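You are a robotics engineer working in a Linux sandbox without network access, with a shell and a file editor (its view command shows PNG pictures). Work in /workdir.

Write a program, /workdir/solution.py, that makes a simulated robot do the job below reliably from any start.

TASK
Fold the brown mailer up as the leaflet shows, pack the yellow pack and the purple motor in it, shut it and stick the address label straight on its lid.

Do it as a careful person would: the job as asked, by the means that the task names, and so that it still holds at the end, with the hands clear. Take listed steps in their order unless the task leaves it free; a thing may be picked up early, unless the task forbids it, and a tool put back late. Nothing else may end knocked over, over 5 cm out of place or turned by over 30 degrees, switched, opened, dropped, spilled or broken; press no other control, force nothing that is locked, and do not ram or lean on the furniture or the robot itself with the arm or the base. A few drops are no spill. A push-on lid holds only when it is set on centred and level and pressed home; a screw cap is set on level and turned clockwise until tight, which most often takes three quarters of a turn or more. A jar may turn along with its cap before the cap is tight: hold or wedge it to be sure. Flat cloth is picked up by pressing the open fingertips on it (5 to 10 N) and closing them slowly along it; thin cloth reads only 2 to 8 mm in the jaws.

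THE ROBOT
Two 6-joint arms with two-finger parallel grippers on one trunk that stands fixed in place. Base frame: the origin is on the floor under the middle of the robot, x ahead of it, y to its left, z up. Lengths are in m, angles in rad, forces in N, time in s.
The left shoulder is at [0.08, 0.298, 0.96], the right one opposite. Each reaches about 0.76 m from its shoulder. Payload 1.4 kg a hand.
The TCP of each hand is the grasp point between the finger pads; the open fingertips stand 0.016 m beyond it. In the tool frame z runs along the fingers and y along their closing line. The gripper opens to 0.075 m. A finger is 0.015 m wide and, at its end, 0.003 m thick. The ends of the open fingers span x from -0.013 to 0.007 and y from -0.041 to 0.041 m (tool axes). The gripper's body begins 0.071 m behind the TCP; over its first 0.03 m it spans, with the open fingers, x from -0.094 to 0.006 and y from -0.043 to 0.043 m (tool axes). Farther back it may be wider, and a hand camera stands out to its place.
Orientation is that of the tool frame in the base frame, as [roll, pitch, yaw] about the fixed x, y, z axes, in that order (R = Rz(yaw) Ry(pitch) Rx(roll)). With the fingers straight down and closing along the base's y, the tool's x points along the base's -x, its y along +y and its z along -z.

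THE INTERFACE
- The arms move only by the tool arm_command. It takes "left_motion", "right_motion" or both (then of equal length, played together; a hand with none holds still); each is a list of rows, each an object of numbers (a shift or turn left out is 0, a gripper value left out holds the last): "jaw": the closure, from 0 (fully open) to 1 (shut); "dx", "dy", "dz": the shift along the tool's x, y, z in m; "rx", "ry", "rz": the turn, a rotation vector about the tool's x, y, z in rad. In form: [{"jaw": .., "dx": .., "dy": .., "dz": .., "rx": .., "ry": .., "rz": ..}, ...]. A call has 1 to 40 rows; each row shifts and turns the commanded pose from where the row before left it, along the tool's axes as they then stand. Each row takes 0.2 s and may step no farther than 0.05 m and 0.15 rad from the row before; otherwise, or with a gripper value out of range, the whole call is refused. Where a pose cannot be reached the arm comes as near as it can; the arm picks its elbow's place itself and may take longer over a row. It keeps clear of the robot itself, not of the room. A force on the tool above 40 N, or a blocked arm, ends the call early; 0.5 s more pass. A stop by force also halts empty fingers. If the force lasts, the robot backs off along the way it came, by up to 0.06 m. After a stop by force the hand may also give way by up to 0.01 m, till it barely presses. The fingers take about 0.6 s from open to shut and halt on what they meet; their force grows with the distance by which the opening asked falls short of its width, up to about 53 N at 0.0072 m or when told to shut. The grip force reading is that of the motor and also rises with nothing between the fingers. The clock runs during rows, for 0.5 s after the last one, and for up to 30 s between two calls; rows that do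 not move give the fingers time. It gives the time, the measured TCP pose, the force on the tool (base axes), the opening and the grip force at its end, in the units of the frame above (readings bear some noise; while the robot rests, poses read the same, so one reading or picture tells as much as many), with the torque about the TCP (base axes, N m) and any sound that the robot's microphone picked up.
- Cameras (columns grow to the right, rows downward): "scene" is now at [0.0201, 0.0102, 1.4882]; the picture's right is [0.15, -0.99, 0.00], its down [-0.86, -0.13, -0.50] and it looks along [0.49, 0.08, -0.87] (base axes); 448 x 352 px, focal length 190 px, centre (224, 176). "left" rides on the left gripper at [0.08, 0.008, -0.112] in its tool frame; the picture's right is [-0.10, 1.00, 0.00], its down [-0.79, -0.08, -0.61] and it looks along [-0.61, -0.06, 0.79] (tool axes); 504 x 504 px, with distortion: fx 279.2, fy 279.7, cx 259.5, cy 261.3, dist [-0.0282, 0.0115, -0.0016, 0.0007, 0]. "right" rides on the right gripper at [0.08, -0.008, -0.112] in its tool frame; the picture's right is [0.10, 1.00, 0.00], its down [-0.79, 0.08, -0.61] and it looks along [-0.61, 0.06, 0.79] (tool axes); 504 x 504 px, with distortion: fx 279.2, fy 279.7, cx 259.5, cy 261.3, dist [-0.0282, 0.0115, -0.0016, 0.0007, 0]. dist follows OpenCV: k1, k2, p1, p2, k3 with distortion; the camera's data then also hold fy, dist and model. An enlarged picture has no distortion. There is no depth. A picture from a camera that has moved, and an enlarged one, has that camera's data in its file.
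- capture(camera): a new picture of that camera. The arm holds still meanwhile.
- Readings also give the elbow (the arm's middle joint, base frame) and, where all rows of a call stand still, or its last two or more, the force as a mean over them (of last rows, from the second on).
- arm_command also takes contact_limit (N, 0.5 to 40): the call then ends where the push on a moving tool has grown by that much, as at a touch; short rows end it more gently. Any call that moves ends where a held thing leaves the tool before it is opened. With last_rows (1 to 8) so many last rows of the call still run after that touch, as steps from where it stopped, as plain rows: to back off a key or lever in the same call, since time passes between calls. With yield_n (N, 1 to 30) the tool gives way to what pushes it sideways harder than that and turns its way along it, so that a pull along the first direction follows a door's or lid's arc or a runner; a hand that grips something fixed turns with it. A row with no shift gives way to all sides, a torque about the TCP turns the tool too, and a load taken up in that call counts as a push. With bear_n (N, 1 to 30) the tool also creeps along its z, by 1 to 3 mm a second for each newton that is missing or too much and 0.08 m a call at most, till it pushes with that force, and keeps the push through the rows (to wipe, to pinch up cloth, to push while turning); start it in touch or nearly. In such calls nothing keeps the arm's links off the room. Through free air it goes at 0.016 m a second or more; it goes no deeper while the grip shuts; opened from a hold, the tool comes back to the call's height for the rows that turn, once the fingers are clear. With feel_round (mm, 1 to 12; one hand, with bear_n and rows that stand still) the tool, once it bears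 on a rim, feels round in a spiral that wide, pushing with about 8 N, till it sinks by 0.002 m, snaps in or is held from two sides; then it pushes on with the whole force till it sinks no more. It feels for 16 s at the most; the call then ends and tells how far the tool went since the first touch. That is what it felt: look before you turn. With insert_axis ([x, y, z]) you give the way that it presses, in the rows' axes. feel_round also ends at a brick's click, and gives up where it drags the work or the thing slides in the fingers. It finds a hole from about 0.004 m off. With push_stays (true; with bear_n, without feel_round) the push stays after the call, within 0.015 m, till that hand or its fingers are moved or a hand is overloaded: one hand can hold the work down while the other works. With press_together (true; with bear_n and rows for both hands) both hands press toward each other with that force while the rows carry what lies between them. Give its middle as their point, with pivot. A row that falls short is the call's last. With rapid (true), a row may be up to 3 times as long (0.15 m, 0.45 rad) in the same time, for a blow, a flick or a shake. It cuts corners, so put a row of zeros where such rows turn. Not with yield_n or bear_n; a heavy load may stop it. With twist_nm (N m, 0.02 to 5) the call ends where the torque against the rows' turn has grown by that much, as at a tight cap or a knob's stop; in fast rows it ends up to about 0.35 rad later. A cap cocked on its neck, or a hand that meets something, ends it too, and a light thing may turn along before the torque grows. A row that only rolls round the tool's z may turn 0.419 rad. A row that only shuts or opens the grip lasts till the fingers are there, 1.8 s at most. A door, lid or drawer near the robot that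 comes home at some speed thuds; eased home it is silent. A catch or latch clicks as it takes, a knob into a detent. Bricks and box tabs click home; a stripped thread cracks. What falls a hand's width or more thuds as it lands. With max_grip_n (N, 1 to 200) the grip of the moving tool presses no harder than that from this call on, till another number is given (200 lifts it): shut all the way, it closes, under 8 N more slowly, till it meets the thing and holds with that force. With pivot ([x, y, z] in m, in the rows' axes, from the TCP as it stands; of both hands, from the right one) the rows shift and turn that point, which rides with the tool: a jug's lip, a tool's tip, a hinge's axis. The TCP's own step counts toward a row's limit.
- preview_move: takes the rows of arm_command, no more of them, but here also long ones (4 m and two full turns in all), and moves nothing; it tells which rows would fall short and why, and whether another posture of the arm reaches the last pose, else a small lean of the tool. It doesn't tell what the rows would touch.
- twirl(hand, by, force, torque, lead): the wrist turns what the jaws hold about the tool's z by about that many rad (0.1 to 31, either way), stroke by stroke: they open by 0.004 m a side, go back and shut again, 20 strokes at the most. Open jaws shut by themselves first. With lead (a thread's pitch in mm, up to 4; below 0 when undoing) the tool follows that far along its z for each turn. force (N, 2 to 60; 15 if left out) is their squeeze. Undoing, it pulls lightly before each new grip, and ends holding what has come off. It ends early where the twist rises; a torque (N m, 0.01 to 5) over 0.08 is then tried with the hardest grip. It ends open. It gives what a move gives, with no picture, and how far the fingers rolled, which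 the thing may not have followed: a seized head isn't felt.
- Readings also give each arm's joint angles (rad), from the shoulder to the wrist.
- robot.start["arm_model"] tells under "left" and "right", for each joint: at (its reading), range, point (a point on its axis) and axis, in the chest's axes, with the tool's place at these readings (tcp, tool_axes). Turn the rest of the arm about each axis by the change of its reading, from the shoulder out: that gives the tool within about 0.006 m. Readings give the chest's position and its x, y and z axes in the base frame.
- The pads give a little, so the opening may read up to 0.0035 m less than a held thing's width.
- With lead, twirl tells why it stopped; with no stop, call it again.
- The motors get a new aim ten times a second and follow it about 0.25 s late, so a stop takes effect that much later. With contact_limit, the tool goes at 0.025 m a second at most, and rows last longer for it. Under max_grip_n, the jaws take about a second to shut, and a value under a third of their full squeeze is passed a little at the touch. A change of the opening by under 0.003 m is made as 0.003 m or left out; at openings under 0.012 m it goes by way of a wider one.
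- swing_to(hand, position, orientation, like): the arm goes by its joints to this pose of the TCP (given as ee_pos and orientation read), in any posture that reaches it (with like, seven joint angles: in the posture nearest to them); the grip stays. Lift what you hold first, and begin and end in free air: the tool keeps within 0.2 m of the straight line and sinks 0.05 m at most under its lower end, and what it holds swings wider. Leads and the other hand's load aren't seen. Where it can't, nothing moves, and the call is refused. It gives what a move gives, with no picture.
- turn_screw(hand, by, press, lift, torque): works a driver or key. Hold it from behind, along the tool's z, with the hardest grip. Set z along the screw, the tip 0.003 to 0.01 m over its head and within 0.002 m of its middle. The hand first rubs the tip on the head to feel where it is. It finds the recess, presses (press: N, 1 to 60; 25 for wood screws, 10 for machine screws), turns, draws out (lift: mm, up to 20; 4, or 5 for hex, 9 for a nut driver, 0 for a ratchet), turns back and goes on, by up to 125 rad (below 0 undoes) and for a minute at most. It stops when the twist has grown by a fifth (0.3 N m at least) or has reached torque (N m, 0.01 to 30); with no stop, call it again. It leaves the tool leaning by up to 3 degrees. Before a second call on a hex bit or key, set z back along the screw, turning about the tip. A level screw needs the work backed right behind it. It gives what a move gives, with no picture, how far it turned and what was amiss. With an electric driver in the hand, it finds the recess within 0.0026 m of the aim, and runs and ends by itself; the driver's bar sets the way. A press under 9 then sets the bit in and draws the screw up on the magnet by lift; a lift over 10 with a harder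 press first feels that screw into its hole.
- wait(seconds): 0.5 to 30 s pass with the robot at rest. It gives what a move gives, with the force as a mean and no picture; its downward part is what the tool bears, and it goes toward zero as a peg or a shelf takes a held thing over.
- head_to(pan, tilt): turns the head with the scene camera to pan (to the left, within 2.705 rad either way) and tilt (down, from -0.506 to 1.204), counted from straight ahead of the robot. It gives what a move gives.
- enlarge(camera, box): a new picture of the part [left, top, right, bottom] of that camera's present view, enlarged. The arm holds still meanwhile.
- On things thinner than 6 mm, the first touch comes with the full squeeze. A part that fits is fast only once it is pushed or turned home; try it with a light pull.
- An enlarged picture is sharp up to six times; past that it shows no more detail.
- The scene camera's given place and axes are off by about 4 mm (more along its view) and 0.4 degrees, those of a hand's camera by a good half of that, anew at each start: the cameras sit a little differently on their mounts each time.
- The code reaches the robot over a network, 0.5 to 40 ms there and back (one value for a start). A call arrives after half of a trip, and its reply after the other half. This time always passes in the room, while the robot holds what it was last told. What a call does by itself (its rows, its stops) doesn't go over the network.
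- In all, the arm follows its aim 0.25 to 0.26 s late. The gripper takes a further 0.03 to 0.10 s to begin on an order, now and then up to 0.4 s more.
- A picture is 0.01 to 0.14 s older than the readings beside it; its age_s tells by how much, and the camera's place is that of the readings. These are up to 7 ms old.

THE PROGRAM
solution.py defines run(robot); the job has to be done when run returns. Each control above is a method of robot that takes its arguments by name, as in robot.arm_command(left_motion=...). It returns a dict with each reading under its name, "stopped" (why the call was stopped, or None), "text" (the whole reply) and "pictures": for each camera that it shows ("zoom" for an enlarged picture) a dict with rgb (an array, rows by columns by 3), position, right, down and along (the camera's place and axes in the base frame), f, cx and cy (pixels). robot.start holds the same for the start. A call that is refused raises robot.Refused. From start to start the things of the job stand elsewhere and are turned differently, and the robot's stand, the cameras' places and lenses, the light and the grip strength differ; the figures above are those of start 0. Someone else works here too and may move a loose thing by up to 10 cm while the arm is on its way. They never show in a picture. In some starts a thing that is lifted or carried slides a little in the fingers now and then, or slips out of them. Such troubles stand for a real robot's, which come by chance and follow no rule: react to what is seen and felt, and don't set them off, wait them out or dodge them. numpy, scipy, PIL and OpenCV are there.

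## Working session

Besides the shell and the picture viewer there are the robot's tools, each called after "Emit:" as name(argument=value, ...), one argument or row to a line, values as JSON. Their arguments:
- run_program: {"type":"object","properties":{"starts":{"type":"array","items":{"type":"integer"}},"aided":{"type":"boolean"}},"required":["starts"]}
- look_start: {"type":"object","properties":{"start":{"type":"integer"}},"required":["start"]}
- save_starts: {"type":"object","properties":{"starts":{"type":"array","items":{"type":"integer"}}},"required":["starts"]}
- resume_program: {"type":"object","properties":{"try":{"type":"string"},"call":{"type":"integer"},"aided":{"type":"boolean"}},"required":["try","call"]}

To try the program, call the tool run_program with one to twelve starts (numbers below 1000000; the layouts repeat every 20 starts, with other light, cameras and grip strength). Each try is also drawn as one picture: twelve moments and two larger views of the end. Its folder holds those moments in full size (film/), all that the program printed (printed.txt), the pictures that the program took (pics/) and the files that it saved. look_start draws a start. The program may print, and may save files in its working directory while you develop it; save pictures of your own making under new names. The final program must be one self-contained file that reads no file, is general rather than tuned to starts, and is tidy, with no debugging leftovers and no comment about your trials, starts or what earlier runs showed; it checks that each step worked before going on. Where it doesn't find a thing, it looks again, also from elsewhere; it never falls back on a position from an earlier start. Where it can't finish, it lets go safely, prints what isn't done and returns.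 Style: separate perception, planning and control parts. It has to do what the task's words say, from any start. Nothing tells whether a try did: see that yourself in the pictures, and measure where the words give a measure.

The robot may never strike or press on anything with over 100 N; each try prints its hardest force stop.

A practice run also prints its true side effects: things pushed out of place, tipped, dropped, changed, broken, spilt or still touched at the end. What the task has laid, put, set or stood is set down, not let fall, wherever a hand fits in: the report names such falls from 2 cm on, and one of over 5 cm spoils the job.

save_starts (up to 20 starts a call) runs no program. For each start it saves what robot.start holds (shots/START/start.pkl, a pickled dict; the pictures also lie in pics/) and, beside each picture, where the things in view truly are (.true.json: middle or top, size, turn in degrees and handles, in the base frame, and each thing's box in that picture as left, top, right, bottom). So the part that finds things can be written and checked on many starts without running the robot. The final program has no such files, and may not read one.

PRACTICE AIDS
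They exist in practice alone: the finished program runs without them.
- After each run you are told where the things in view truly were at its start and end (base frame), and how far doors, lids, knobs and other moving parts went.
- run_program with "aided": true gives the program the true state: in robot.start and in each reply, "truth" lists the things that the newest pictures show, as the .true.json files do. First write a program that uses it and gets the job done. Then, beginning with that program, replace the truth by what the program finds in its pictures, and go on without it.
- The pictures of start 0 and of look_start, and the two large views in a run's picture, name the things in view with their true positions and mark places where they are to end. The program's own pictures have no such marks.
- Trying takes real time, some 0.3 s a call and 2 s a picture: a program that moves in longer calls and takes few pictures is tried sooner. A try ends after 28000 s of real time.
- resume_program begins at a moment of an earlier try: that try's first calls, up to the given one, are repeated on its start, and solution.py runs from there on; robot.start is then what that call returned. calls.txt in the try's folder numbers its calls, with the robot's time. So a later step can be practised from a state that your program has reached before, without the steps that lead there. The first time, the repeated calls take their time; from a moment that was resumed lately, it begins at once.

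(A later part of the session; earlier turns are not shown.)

```bash
cd /workdir && wc -l src/*.py dev.py dry.py solution.py && cat solution.py
```

```text
  124 src/a_geom.py
   98 src/b_arm.py
   59 src/c_box.py
  139 src/d_clear.py
  151 src/e_plan.py
  153 src/f_ctrl.py
   64 src/g_moves.py
  347 src/h_job.py
  112 dev.py
   30 dry.py
   11 solution.py
 1288 total
exec(open('/workdir/dev.py').read())
def run(robot):
    j=DevJob(robot,3); j.watch='back front front_earR back_earR'
    j.attempt_step(j.carry,pose([0.385,0.02,0.7505],rot(-Z*np.pi/2)),tries=1)
    j.attempt_step(j.fold_ear,'front','R',tries=2)
    j.attempt_step(j.fold_ear,'back','R',tries=2)
    j.watch='back front outerL topL innerL'
    j.attempt_step(j.roll_side,'L',False,tries=1); j.b.mark()
    j.slow=True; j.watch='back front front_earR back_earR outerL topL innerL'
    j.attempt_step(j.roll_side,'L',tries=1); j.b.mark()
    j.b.zoom(half=0.12)
```

```bash
cd /workdir && cat src/a_geom.py src/b_arm.py src/c_box.py
```

```text
import numpy as np
import cv2
from scipy.ndimage import map_coordinates
from scipy.optimize import least_squares
from scipy.spatial.transform import Rotation

HANDS = ("left", "right")
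X, Y, Z = np.eye(3)
rad = np.radians


# ======================================================================================
# Geometry
# ======================================================================================
def other_than(hand):
    return HANDS[hand == "left"]


def unit(v):
    v = np.asarray(v, float)
    return v / np.linalg.norm(v)


def cross(a, b):
    return np.array([a[1] * b[2] - a[2] * b[1], a[2] * b[0] - a[0] * b[2], a[0] * b[1] - a[1] * b[0]])


def rot(turn):
    """Rotation matrix of a rotation vector, or of a stack of them."""
    turn = np.asarray(turn, float)
    return cv2.Rodrigues(turn)[0] if turn.ndim == 1 else Rotation.from_rotvec(turn).as_matrix()


def rotvec(R):
    w = 0.5 * np.array([R[2, 1] - R[1, 2], R[0, 2] - R[2, 0], R[1, 0] - R[0, 1]])
    s, c = np.sqrt(w @ w), 0.5 * (R[0, 0] + R[1, 1] + R[2, 2] - 1)
    if c < -0.9:
        return Rotation.from_matrix(R).as_rotvec()
    return w if s < 1e-9 else w * np.arctan2(s, c) / s


def dot(a, b):
    return (a * b).sum(-1)


def vec(x, y, z):
    return np.stack(np.broadcast_arrays(x, y, z), -1).astype(float)


def turned(R, v):
    return (R @ np.asarray(v, float)[..., None])[..., 0]


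def pose(p=(0, 0, 0), R=np.eye(3)):
    """A 4 x 4 pose, or a stack of them."""
    T = np.zeros(np.broadcast_shapes(np.shape(p)[:-1], np.shape(R)[:-2]) + (4, 4))
    T[..., :3, :3], T[..., :3, 3], T[..., 3, 3] = R, p, 1
    return T


def twist(x):
    """Pose of a shift followed by a rotation vector."""
    return pose(x[:3], rot(x[3:6]))


def inv(T):
    R = np.swapaxes(T[..., :3, :3], -1, -2)
    return pose(-turned(R, T[..., :3, 3]), R)


def apply(T, P):
    """Points carried by a pose; a stack of poses gives a stack of point sets."""
    P = np.asarray(P, float)
    if P.ndim == 1:
        return T[..., :3, :3] @ P + T[..., :3, 3]
    return P @ np.swapaxes(T[..., :3, :3], -1, -2) + T[..., None, :3, 3]


def turn_about(point, turn):
    R = rot(turn)
    return pose(point - turned(R, point), R)


def shifted(T, d):
    return pose(T[..., :3, 3] + d, T[..., :3, :3])


def blend(A, B, s, point=(0, 0, 0)):
    """The pose a share s of the way from A to B, with the given tool point going straight."""
    R = A[:3, :3] @ rot(s * rotvec(A[:3, :3].T @ B[:3, :3]))
    return pose((1 - s) * apply(A, point) + s * apply(B, point) - R @ point, R)


def axes(z, x=None, y=None):
    """Tool axes with the fingers along z and the tool's x (or y) as near as can be to the given way."""
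    z = unit(z)
    x = cross(y, z) if x is None else np.asarray(x, float)
    x = unit(x - z * (x @ z))
    return np.column_stack([x, cross(z, x), z])


def wrap(a):
    return (a + np.pi) % (2 * np.pi) - np.pi


def yaw_of(T):
    return np.arctan2(T[1, 0], T[0, 0])


def sin(degrees):
    return np.sin(rad(degrees))


def cos(degrees):
    return np.cos(rad(degrees))


def aim(heading, tilt, roll):
    """Tool axes, fingers down: the tool's x toward `roll`, then the tips swung toward `heading` (degrees)."""
    upright = np.stack([vec(cos(roll), sin(roll), 0), vec(sin(roll), -cos(roll), 0), vec(0, 0, -1 + 0 * roll)], -1)
    return rot(vec(sin(heading) * rad(tilt), -cos(heading) * rad(tilt), 0)) @ upright


DOWN = aim(0, 0, 180)


# ======================================================================================
# Arm model
# ======================================================================================
JOINTS = [0, 1, 3, 4, 5, 6]
SHOULDER_OUT, UPPER_ARM, FOREARM, FOREARM_BEND, WRIST = 0.02, 0.264, 0.2522, 0.2402, 0.074
TCP_FROM_WRIST = np.array([0.044, 0, 0.1663])
LINK_MASS = np.array([0, 1.4, 1.0, 0.45, 0.4, 0.75])
JOINT_FLEX = rad([0, 0.05, 0.06, 0.4, 0.6, 0.3])      # rad per N m, beyond the encoders
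JOINT_STIFFNESS = np.array([80.0, 80.0, 80.0, 10.0, 10.0, 10.0])


class Arm:
    """Kinematics of one arm: as its motors read it, and as it truly stands after calibration.

    All methods take one pose or set of joint angles, or a stack of them."""

    def __init__(self, start, hand):
        model = start["arm_model"][hand]
        self.hand, self.side = hand, 1.0 if hand == "left" else -1.0
        self.range = np.array(model["range"])[JOINTS]
        self.base = np.r_[model["point"][0][:2], model["point"][1][2]] + start["chest position"]
        self.set_errors(np.zeros(18))

    def set_errors(self, x):
        """x: six joint offsets, the twist of the arm's foot and that of its camera on the mount."""
        self.errors = np.array(x)
        foot = pose(self.base - 0.041 * Z)
        self.offset, self.foot, self.mount = self.errors[:6], foot @ twist(x[6:12]) @ inv(foot), twist(x[12:18])

    def chain(self, q):
        """Tool pose, joint points and joint axes at these joint angles."""
        q, s = np.moveaxis(np.asarray(q, float), -1, 0)[..., None], self.side
        out = np.cos(q[0]) * X - s * np.sin(q[0]) * Y
        across = np.cross(Z, out)
        along = lambda pitch: np.sin(pitch) * out + np.cos(pitch) * Z
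        shoulder = self.base + SHOULDER_OUT * out
        elbow = shoulder + UPPER_ARM * along(q[1])
        knuckle = elbow + FOREARM * along(q[1] + q[2] - FOREARM_BEND)
        ahead, below = along(q[1] + q[2] + q[3]), along(q[1] + q[2] + q[3] + np.pi / 2)
        wrist = knuckle + WRIST * ahead
        z = np.sin(q[4]) * ahead - s * np.cos(q[4]) * across
        x = np.cos(q[5]) * below - s * np.sin(q[5]) * np.cross(z, below)
        R = np.stack([x, np.cross(z, x), z], -1)
        points = np.stack([self.base + 0 * out, shoulder, elbow, knuckle, wrist, wrist], -2)
        spins = np.stack([0 * out - s * Z, across, across, across, -s * below, -s * z], -2)
        return pose(wrist + R @ TCP_FROM_WRIST, R), points, spins

    def solve(self, T):
        """Joint angles of the bare chain for a pose; out of reach, the elbow's lies under its range."""
        s, x, z = self.side, T[..., :3, 0], T[..., :3, 2]
        wrist = T[..., :3, 3] - T[..., :3, :3] @ TCP_FROM_WRIST - self.base
        yaw = np.arctan2(wrist[..., 1], wrist[..., 0])
        out = np.cos(yaw)[..., None] * X + np.sin(yaw)[..., None] * Y
        pitch = np.arctan2(-z[..., 2], dot(z, out)) + np.pi / 2
        pitch = np.where(pitch < 0, pitch + 2 * np.pi, pitch)
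        below = np.cos(pitch)[..., None] * out - np.sin(pitch)[..., None] * Z
        r, h = dot(wrist, out) - SHOULDER_OUT - WRIST * np.sin(pitch), wrist[..., 2] - WRIST * np.cos(pitch)
        c = (r * r + h * h - UPPER_ARM ** 2 - FOREARM ** 2) / (2 * UPPER_ARM * FOREARM)
        bend = np.arccos(np.clip(c, -1, 1))
        q1 = np.arctan2(r, h) - np.arctan2(FOREARM * np.sin(bend), UPPER_ARM + FOREARM * np.cos(bend))
        q2 = bend + FOREARM_BEND - np.maximum(c - 1, 0) * 10
        return np.stack([-s * yaw, q1, q2, pitch - q1 - q2, np.arccos(np.clip(-s * dot(z, np.cross(Z, out)), -1, 1)),
                         np.arctan2(-s * dot(x, np.cross(z, below)), dot(x, below))], -1)

    def sag(self, q):
        """How far the links' weight bends each joint beyond its reading."""
        T, P, A = self.chain(q)
        com = np.concatenate([P[..., :1, :], (P[..., 1:5, :] + P[..., 2:, :]) / 2,
                              (T @ [-0.044, 0, -0.09, 1])[..., None, :3]], -2)
        beyond = np.triu(np.ones((6, 6))) * LINK_MASS
        lever = beyond @ com - beyond.sum(1)[:, None] * P
        return JOINT_FLEX * 9.81 * (A[..., 1] * lever[..., 0] - A[..., 0] * lever[..., 1])

    def true_pose(self, q):
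        return self.foot @ self.chain(q + self.offset + self.sag(q))[0]

    def joints_for(self, T):
        """Motor readings at which the tool truly stands at T."""
        q = self.solve(inv(self.foot) @ T) - self.offset
        return q - self.sag(q - self.sag(q))

    def slack(self, q):
        """How far, in rad, these joint angles lie inside the range in which the arm works well."""
        low = np.maximum(self.range[:, 0], [-2, -0.15, 0.55, -2, 0.3, -3])
        high = np.minimum(self.range[:, 1], [2, 2, 2.8, 2, np.pi - 0.3, 3])
        return np.minimum(q - low, high - q).min(-1)

    def torques(self, q, force, point):
        """Joint torques with which the tool pushes with this force at a tool point."""
        T, P, A = self.chain(q + self.offset)
        reach = (turned(T[..., :3, :3], point) + T[..., :3, 3])[..., None, :] - P
        return turned(np.cross(A, reach), force)

    def lead(self, q, force, point):
        """How far the motors' aim must lead for such a push."""
        return self.torques(q, force, point) * (1 / JOINT_STIFFNESS + JOINT_FLEX)


# ======================================================================================
# The mailer: its panels, in the frame of its base (x to the right, y to the lid, z up)
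# ======================================================================================
CARD = 0.003
BACK_CREASE = np.array([0, 0.0515, 0])
HINGES = {"base": None, "front": ("base", (0, -0.0515, 0), -X), "back": ("base", (0, 0.0515, 0), X),
          "lid": ("back", (0, 0.1165, 0), X), "tuck": ("lid", (0, 0.216, 0), X)}


def both_halves(half):
    return np.array(half + [(-u, v) for u, v in half[::-1]])


OUTLINES = {"base": both_halves([(0.083, -0.0515), (0.083, 0.0515)]),
            "front": both_halves([(0.080, -0.1165), (0.080, -0.0515)]),
            "back": both_halves([(0.080, 0.0515), (0.080, 0.1165)]),
            "lid": both_halves([(0.0724, 0.1165), (0.0724, 0.216)]),
            "tuck": both_halves([(0.068, 0.216), (0.067, 0.255), (0.062, 0.269), (0.050, 0.275)])}
EAR = np.array([(0.080, 0.0545), (0.1272, 0.0545), (0.1272, 0.099), (0.103, 0.1135), (0.080, 0.1135)])
for side, tag in ((-1, "L"), (1, "R")):
    for name, parent, crease, outline in (
            ("front_ear", "front", 0.080, EAR * (1, -1)), ("back_ear", "back", 0.080, EAR),
            ("outer", "base", 0.083, [(0.083, -0.053), (0.148, -0.053), (0.148, 0.053), (0.083, 0.053)]),
            ("top", "outer" + tag, 0.148, [(0.148, -0.049), (0.155, -0.049), (0.155, 0.049), (0.148, 0.049)]),
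            ("inner", "top" + tag, 0.155, [(0.155, -0.049), (0.2182, -0.0455), (0.2182, 0.0455), (0.155, 0.049)]),
            ("wing", "lid", 0.0724, [(0.0724, 0.118), (0.095, 0.124), (0.115, 0.140), (0.128, 0.162), (0.128, 0.19),
                                     (0.0724, 0.209)])):
        HINGES[name + tag] = (parent, (side * crease, 0, 0), -side * Y)
        OUTLINES[name + tag] = np.array(outline) * (side, 1)


def panel_pose(name, angles):
    """Carries points of the flat blank to where they lie on this panel at these fold angles (degrees)."""
    if name == "base":
        return np.eye(4)
    parent, point, axis = HINGES[name]
    return panel_pose(parent, angles) @ turn_about(np.array(point), axis * rad(angles.get(name, 0.0)))


def beyond(outline, P):
    """How far points lie outside a convex outline; inside it, less than zero."""
    edge = np.roll(outline, -1, 0) - outline
    normal = np.c_[edge[:, 1], -edge[:, 0]] / np.linalg.norm(edge, axis=1)[:, None]
    normal *= np.sign(dot(normal, outline - outline.mean(0)))[:, None]
    return (P[..., :2] @ normal.T - dot(normal, outline)).max(-1)


def spread_over(outline, gap=0.009):
    """Points along the rim of a panel and over its face."""
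    rim = [np.linspace(a, b, int(np.linalg.norm(b - a) / gap) + 1, endpoint=False)
           for a, b in zip(outline, np.roll(outline, -1, 0))]
    grid = np.stack(np.meshgrid(*[np.arange(a, b, 1.6 * gap) for a, b in zip(outline.min(0), outline.max(0))]), -1)
    P = np.vstack(rim + [grid[beyond(outline, grid) < -0.006]])
    return np.c_[P, np.zeros(len(P))]


PANEL_POINTS = {name: spread_over(outline) for name, outline in OUTLINES.items()}
```

```bash
cd /workdir && cat src/d_clear.py src/e_plan.py
```

```text
# ======================================================================================
# Planning: room for the arms
# ======================================================================================
TIP = np.array([0, 0, 0.016])
FULL_OPENING, FINGER_END, FINGER_LENGTH, FINGER_SPREAD, FINGER_WEDGE = 0.075, 0.003, 0.087, 0.93, 0.30
# Balls that cover the wrist and the forearm: how far along the link from the knuckle, how far off it, radius.
WRIST_BALLS = np.array([(0.076, -0.004, 0.032), (0.069, 0.077, 0.03), (0.04, 0.045, 0.028)])
FOREARM_BALLS = np.array([(-0.005, 0, 0.046), (0.04, 0.012, 0.037), (0.088, 0.028, 0.052), (0.14, 0.03, 0.046),
                          (0.19, 0.02, 0.048), (0.243, 0.019, 0.072)])
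BALL_RADIUS = np.r_[WRIST_BALLS[:, 2], FOREARM_BALLS[:, 2]]
TRUNK_FRONT, TRUNK_TOP = 0.17, 0.865
PLENTY, WANTED_ROOM = 0.03, 0.02


def hand_room(P, opening, tips_may_touch=True):
    """Room between points (in the tool frame) and the hand."""
    P = P.astype(np.float32)
    x, y, s = P[..., 0], np.abs(P[..., 1]), 0.016 - P[..., 2]
    across = y - np.float32(opening / 2)
    finger = np.maximum(np.maximum(np.maximum(-s, s - FINGER_LENGTH), x - 0.007),
                        np.maximum((-0.01 - FINGER_SPREAD * s - x) * 0.73,
                                   np.maximum((across - FINGER_END - FINGER_WEDGE * s) * 0.96, -across)))
    if tips_may_touch:
        finger += np.clip(0.014 - 0.3 * s, 0, 0.014) * (1 + np.maximum(finger, 0) / 0.004)
    body = np.maximum(np.maximum(np.abs(x + 0.044) - 0.05, y - 0.044), np.abs(s - 0.102) - 0.015)
    housing = np.maximum(np.hypot(x + 0.044, y) - 0.032, np.abs(s - 0.16) - 0.05)
    camera = np.sqrt((x - 0.082) ** 2 + y * y + (s - 0.132) ** 2) - 0.026
    stalk = np.maximum(np.hypot(y, s - 0.136) - 0.012, np.abs(x - 0.03) - 0.05)
    return np.minimum(np.minimum(finger, body), np.minimum(np.minimum(housing, camera), stalk))


def finger_corners(opening, s):
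    """The outer corners of both fingers, s behind their ends."""
    return [(0.007 - k * (0.017 + FINGER_SPREAD * s), sign * (opening / 2 + FINGER_END + FINGER_WEDGE * s), 0.016 - s)
            for k in (0, 1) for sign in (-1, 1)]


def hand_points(opening):
    """Points on the surface of a hand, in the tool frame."""
    P = [p for s in (0, 0.02, 0.04, 0.06, 0.08) for p in finger_corners(opening, s)]
    P += [(x, y, z) for x in (-0.094, -0.044, 0.006) for y in (-0.044, 0, 0.044) for z in (-0.071, -0.101)]
    P += [(0.032 * cos(a) - 0.044, 0.032 * sin(a), z) for a in range(0, 360, 60) for z in (-0.13, -0.17)]
    P += [(0.082 + 0.017 * a, 0.02 * b, -0.116 + 0.017 * c) for a in (-1, 1) for b in (-1, 1) for c in (-1, 1)]
    return np.array(P + [(0.02, 0, -0.12), (0.05, 0, -0.12)])


class Limb:
    """An arm and its hand at a stack of joint angles: where it truly is, or where the robot takes it to be."""

    def __init__(self, arm, q, opening, truly=True):
        self.q, self.opening = q, opening
        foot = arm.foot if truly else np.eye(4)
        T, P, A = arm.chain(q + arm.offset * truly)
        self.T = foot @ T
        elbow, knuckle, wrist, across = P[:, 2], P[:, 3], P[:, 4], A[:, 1]
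        ahead, back = (wrist - knuckle) / WRIST, (elbow - knuckle) / FOREARM
        self.balls = apply(foot, knuckle[:, None] + np.hstack([
            WRIST_BALLS[:, :2] @ np.stack([ahead, np.cross(ahead, across)], 1),
            FOREARM_BALLS[:, :2] @ np.stack([back, np.cross(across, back)], 1)]))
        self.points = apply(self.T, hand_points(opening))

    def room_to_points(self, P, tips_may_touch=True):
        if not len(P):
            return np.full(len(self.q), PLENTY)
        balls = self.balls
        apart = dot(balls, balls)[..., None] - 2 * balls @ P.T + dot(P, P)
        return np.minimum(hand_room(apply(inv(self.T), P), self.opening, tips_may_touch).min(-1),
                          (np.sqrt(np.abs(apart.min(-1))) - BALL_RADIUS).min(-1))

    def room_to_floor(self, z):
        tips = np.clip(0.02 - 0.4 * (TIP[2] - hand_points(self.opening)[:, 2]), 0, 1)
        return np.minimum((self.points[..., 2] + tips).min(-1), (self.balls[..., 2] - BALL_RADIUS).min(-1)) - z

    def room_to_trunk(self):
        away = lambda P: np.hypot(np.maximum(P[..., 0] - TRUNK_FRONT, 0), np.maximum(P[..., 2] - TRUNK_TOP, 0))
        return np.minimum(away(self.points).min(-1), (away(self.balls) - BALL_RADIUS)[:, :5].min(-1))

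    def room_to_limb(self, other):
        apart = self.balls[:, :, None] - other.balls[:, None]
        room = [(np.sqrt(dot(apart, apart)) - BALL_RADIUS - BALL_RADIUS[:, None]).min((1, 2))]
        for a, b in ((self, other), (other, self)):
            into = inv(a.T)
            room += [hand_room(apply(into, b.points), a.opening, False).min(-1) + 0.004,
                     (hand_room(apply(into, b.balls), a.opening, False) - BALL_RADIUS).min(-1)]
        return np.min(room, 0) - 0.002

    def pierces(self, panel, outline):
        """Whether a finger goes through the panel that lies at this pose."""
        into = inv(panel) @ self.T
        a, b = (apply(into, finger_corners(self.opening, s)) for s in (0.012, FINGER_LENGTH))
        share = a[..., 2] / (a[..., 2] - b[..., 2] + 1e-12)
        return ((share > 0) & (share < 1) & (beyond(outline, a + share[..., None] * (b - a)) < -0.002)).any(-1)


def block_points(T, size, gap=0.016):
    """Points on the sides and the top of a block whose middle is at pose T."""
    grid = np.stack(np.meshgrid(*[np.linspace(-0.5, 0.5, int(s / gap) + 2) for s in size]), -1).reshape(-1, 3)
    return apply(T, grid[(np.abs(grid[:, :2]).max(1) > 0.499) | (grid[:, 2] > 0.499)] * size)


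class Scene:
    """What is known of the workplace: the mailer's pose and fold angles, and the blocks around it."""

    def __init__(self, box, angles, blocks, floor):
        self.box, self.blocks, self.floor = box, dict(blocks), floor
        self.angles = {**dict.fromkeys(HINGES, 0.0), **angles}

    def but(self, box=None, **angles):
        return Scene(self.box if box is None else box, {**self.angles, **angles}, self.blocks, self.floor)

    def laid_flat(self):
        """The scene once the base, if it stands tipped about its back crease, is pressed down."""
        level = pose(np.r_[apply(self.box, BACK_CREASE)[:2], self.floor], rot(Z * yaw_of(self.box)))
        return self.but(level @ pose(-BACK_CREASE))

    def panel(self, name):
        return self.box @ panel_pose(name, self.angles)

    def gap(self):
        """Room between the mailer and the blocks."""
        P = np.vstack([apply(self.panel(name), P) for name, P in PANEL_POINTS.items()])
        return min(np.max(np.abs(apply(inv(T), P)) - size / 2, 1).min() for T, size in self.blocks.values())

    def room(self, limb, touched=(), tips_may_touch=True):
        """Room of a limb to all but the other arm; the fingers may lie against the touched things."""
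        room = np.minimum(limb.room_to_floor(self.floor), limb.room_to_trunk())
        near, apart = [np.zeros((0, 3))], [np.zeros((0, 3))]
        for name, P in PANEL_POINTS.items():
            panel = self.panel(name)
            P = apply(panel, P)
            P = P[P[:, 2] > self.floor + 0.004]
            (near if name in touched else apart).append(P)
            if len(P) and name not in touched:
                room = np.where(limb.pierces(panel, OUTLINES[name]), np.minimum(room, -0.005), room)
        apart += [block_points(*block) for name, block in self.blocks.items() if name not in touched]
        room = np.minimum(room, limb.room_to_points(np.vstack(apart), tips_may_touch))
        return np.minimum(room, limb.room_to_points(np.vstack(near)) + 0.012)


# ======================================================================================
# Planning: hand poses for a piece of work, and routes between them
# ======================================================================================
class Way:
    """A place for a point of the tool, the tool's axes, the jaws' opening and the push, in the base frame."""

    def __init__(self, T, opening=0.0, point=TIP, force=(0, 0, 0)):
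        self.T, self.opening, self.point, self.force = T, opening, np.asarray(point, float), np.asarray(force, float)

    def pushing(self, force):
        return Way(self.T, self.opening, self.point, force)

    def opened(self, opening):
        return Way(self.T, opening, self.point, self.force)

    def moved(self, shift):
        return Way(shifted(self.T, shift), self.opening, self.point)

    def backed(self, distance):
        return self.moved(-distance * self.T[..., :3, 2])


def way(frame, place, R, opening=0.0, point=TIP, force=(0, 0, 0)):
    """A Way that is given in another frame."""
    return Way(frame @ pose(np.asarray(place) - turned(R, point), R), opening, point, turned(frame[..., :3, :3], force))


class Stage:
    """One moment of a piece of work: the scene then, the hands' ways and what their fingers touch.

    The hands come here in rows of `step`; with a pause (s) they rest here, and `check` tells whether all is well."""

    def __init__(self, scene, ways, touched, step=0.02, pause=None, check=None, weighed=True):
        self.scene, self.ways, self.touched = scene, ways, touched
        self.step, self.pause, self.check, self.weighed = step, pause, check, weighed


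class Script:
    """The stages of a piece of work for a working and a holding hand; what is not given anew stays as it is."""

    def __init__(self, hand, scene, touched=(), held=()):
        self.hand, self.scene, self.ways, self.stages = hand, scene, {}, []
        self.touched = {hand: touched, other_than(hand): held}

    def add(self, work=None, hold=None, scene=None, **manner):
        given = {self.hand: work, other_than(self.hand): hold}
        self.ways = {**self.ways, **{hand: w for hand, w in given.items() if w}}
        self.scene = scene or self.scene
        self.stages.append(Stage(self.scene, self.ways, self.touched, **manner))

    def via(self, *given, **manner):
        """A stage that lies so near to others that its room need not be looked at."""
        self.add(*given, weighed=False, **manner)


def leeway(arms, stages, cost, limit=np.inf):
    """For each candidate: the least room (m) that the arms have in these stages, and its cost with that of the
    tight places added. Candidates whose cost passes the limit are given up."""
    count, joints, stages = len(cost), {}, [stage for stage in stages if stage.weighed]
    least, cost = np.full(count, PLENTY), cost.copy()

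    def weigh(which, room):
        least[which] = np.minimum(least[which], room)
        cost[which] += np.maximum(WANTED_ROOM - room, 0) ** 3 / WANTED_ROOM ** 2

    for stage in stages:
        for hand, w in stage.ways.items():
            if w not in joints:
                arm = arms[hand]
                q = np.broadcast_to(arm.solve(inv(arm.foot) @ w.T) - arm.offset, (count, 6))
                joints[w] = [q, q + arm.lead(q, w.force, w.point) if w.force.any() else q]
                weigh(slice(None), 0.004 + 0.08 * np.min([arm.slack(q) for q in joints[w]], 0))
    cost[np.argsort(cost)[300:]] += 1
    limit = min(limit, 1.0)
    for stage in stages:
        alive = np.flatnonzero(cost <= limit)
        if not len(alive):
            break
        limbs = {hand: [Limb(arms[hand], q[alive], w.opening, truly) for q, truly in zip(joints[w], (True, False))]
                 for hand, w in stage.ways.items()}
        for hand, (true, aimed) in limbs.items():
            weigh(alive, np.minimum(stage.scene.room(true, stage.touched[hand]), aimed.room_to_trunk()))
        if len(limbs) == 2:
            weigh(alive, np.min([a.room_to_limb(b) for a, b in zip(limbs["left"], limbs["right"])], 0))
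    return least, np.where(cost <= limit, cost, cost + 1)


def choose(arms, script_of, ranges, dislike=None, seed=0, rounds=16, count=160, kept=16):
    """Breeds values in these ranges at which the script leaves the arms room: gives them, that room and the cost."""
    rng = np.random.default_rng(seed)
    low, high = np.array(list(ranges.values()), float).T
    values = rng.uniform(low, high, (1200, len(low)))
    best = np.zeros((0, len(low) + 2))
    for turn in range(rounds):
        given = dict(zip(ranges, values.T))
        least, cost = leeway(arms, script_of(**given).stages, np.zeros(len(values)) + (dislike(**given) if dislike else 0),
                             best[-1, -1] if turn else np.inf)
        best = np.vstack([best, np.c_[values, least, cost]])
        best = best[np.argsort(best[:, -1])[:kept]]
        a, b, c = best[rng.integers(kept, size=(3, count)), :-2]
        step = rng.normal(size=a.shape) * (high - low) * 10 ** rng.uniform(-1.7, -0.5, (count, 1))
        values = a + (b - c) * rng.uniform(-0.4, 0.6, (count, 1)).clip(0) + step * (rng.uniform(size=a.shape) < 0.35)
        values = np.clip(values, low, high)
    return dict(zip(ranges, best[0])), best[0, -2], best[0, -1]


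JOINT_REACH = np.array([0.45, 0.45, 0.4, 0.3, 0.22, 0.15])     # m of hand travel per rad, roughly


def joint_line(a, b, step=0.025):
    return np.linspace(a, b, int(np.linalg.norm((b - a) * JOINT_REACH) / step) + 2)


def route(arm, scene, start, goal, opening, other, load=None):
    """Joint angles that lead from start to goal clear of the scene and the other limb, or None."""
    def room(q):
        limb = Limb(arm, q, opening)
        least = np.minimum(scene.room(limb, tips_may_touch=False), limb.room_to_limb(other))
        return np.minimum(least, limb.points[..., 2].min(-1) - scene.floor - (load or 0))

    ends = room(np.array([start, goal]))

    def free(q):
        wanted = 0.02
        for end, there in zip((start, goal), ends):
            wanted = np.minimum(wanted, there - 0.002 + 0.12 * np.linalg.norm((q - end) * JOINT_REACH, axis=1))
        return room(q) >= wanted

    def joined(a, b):
        return free(joint_line(a, b)).all()

    if joined(start, goal):
        return [goal]
    rng = np.random.default_rng(0)
    trees = [[[start]], [[goal]]]
    for spread in (0.08, 0.12, 0.16, 0.2, 0.25, 0.3):
        vias = start + rng.uniform(size=(400, 1)) * (goal - start) + rng.normal(size=(400, 6)) * spread / JOINT_REACH / 2
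        vias = vias[arm.slack(vias) > 0.05]
        vias = vias[free(vias)]
        detour = sum(np.linalg.norm((vias - end) * JOINT_REACH, axis=1) for end in (start, goal))
        for via in vias[np.argsort(detour)][:25]:
            paths = []
            for tree in trees:
                nearest = sorted(tree[1:], key=lambda path: np.linalg.norm((path[-1] - via) * JOINT_REACH))[:2]
                paths.append(next((path + [via] for path in tree[:1] + nearest if joined(path[-1], via)), None))
                tree += [paths[-1]] if paths[-1] else []
            if all(paths):
                return paths[0][1:] + paths[1][-2::-1]
    return None
```

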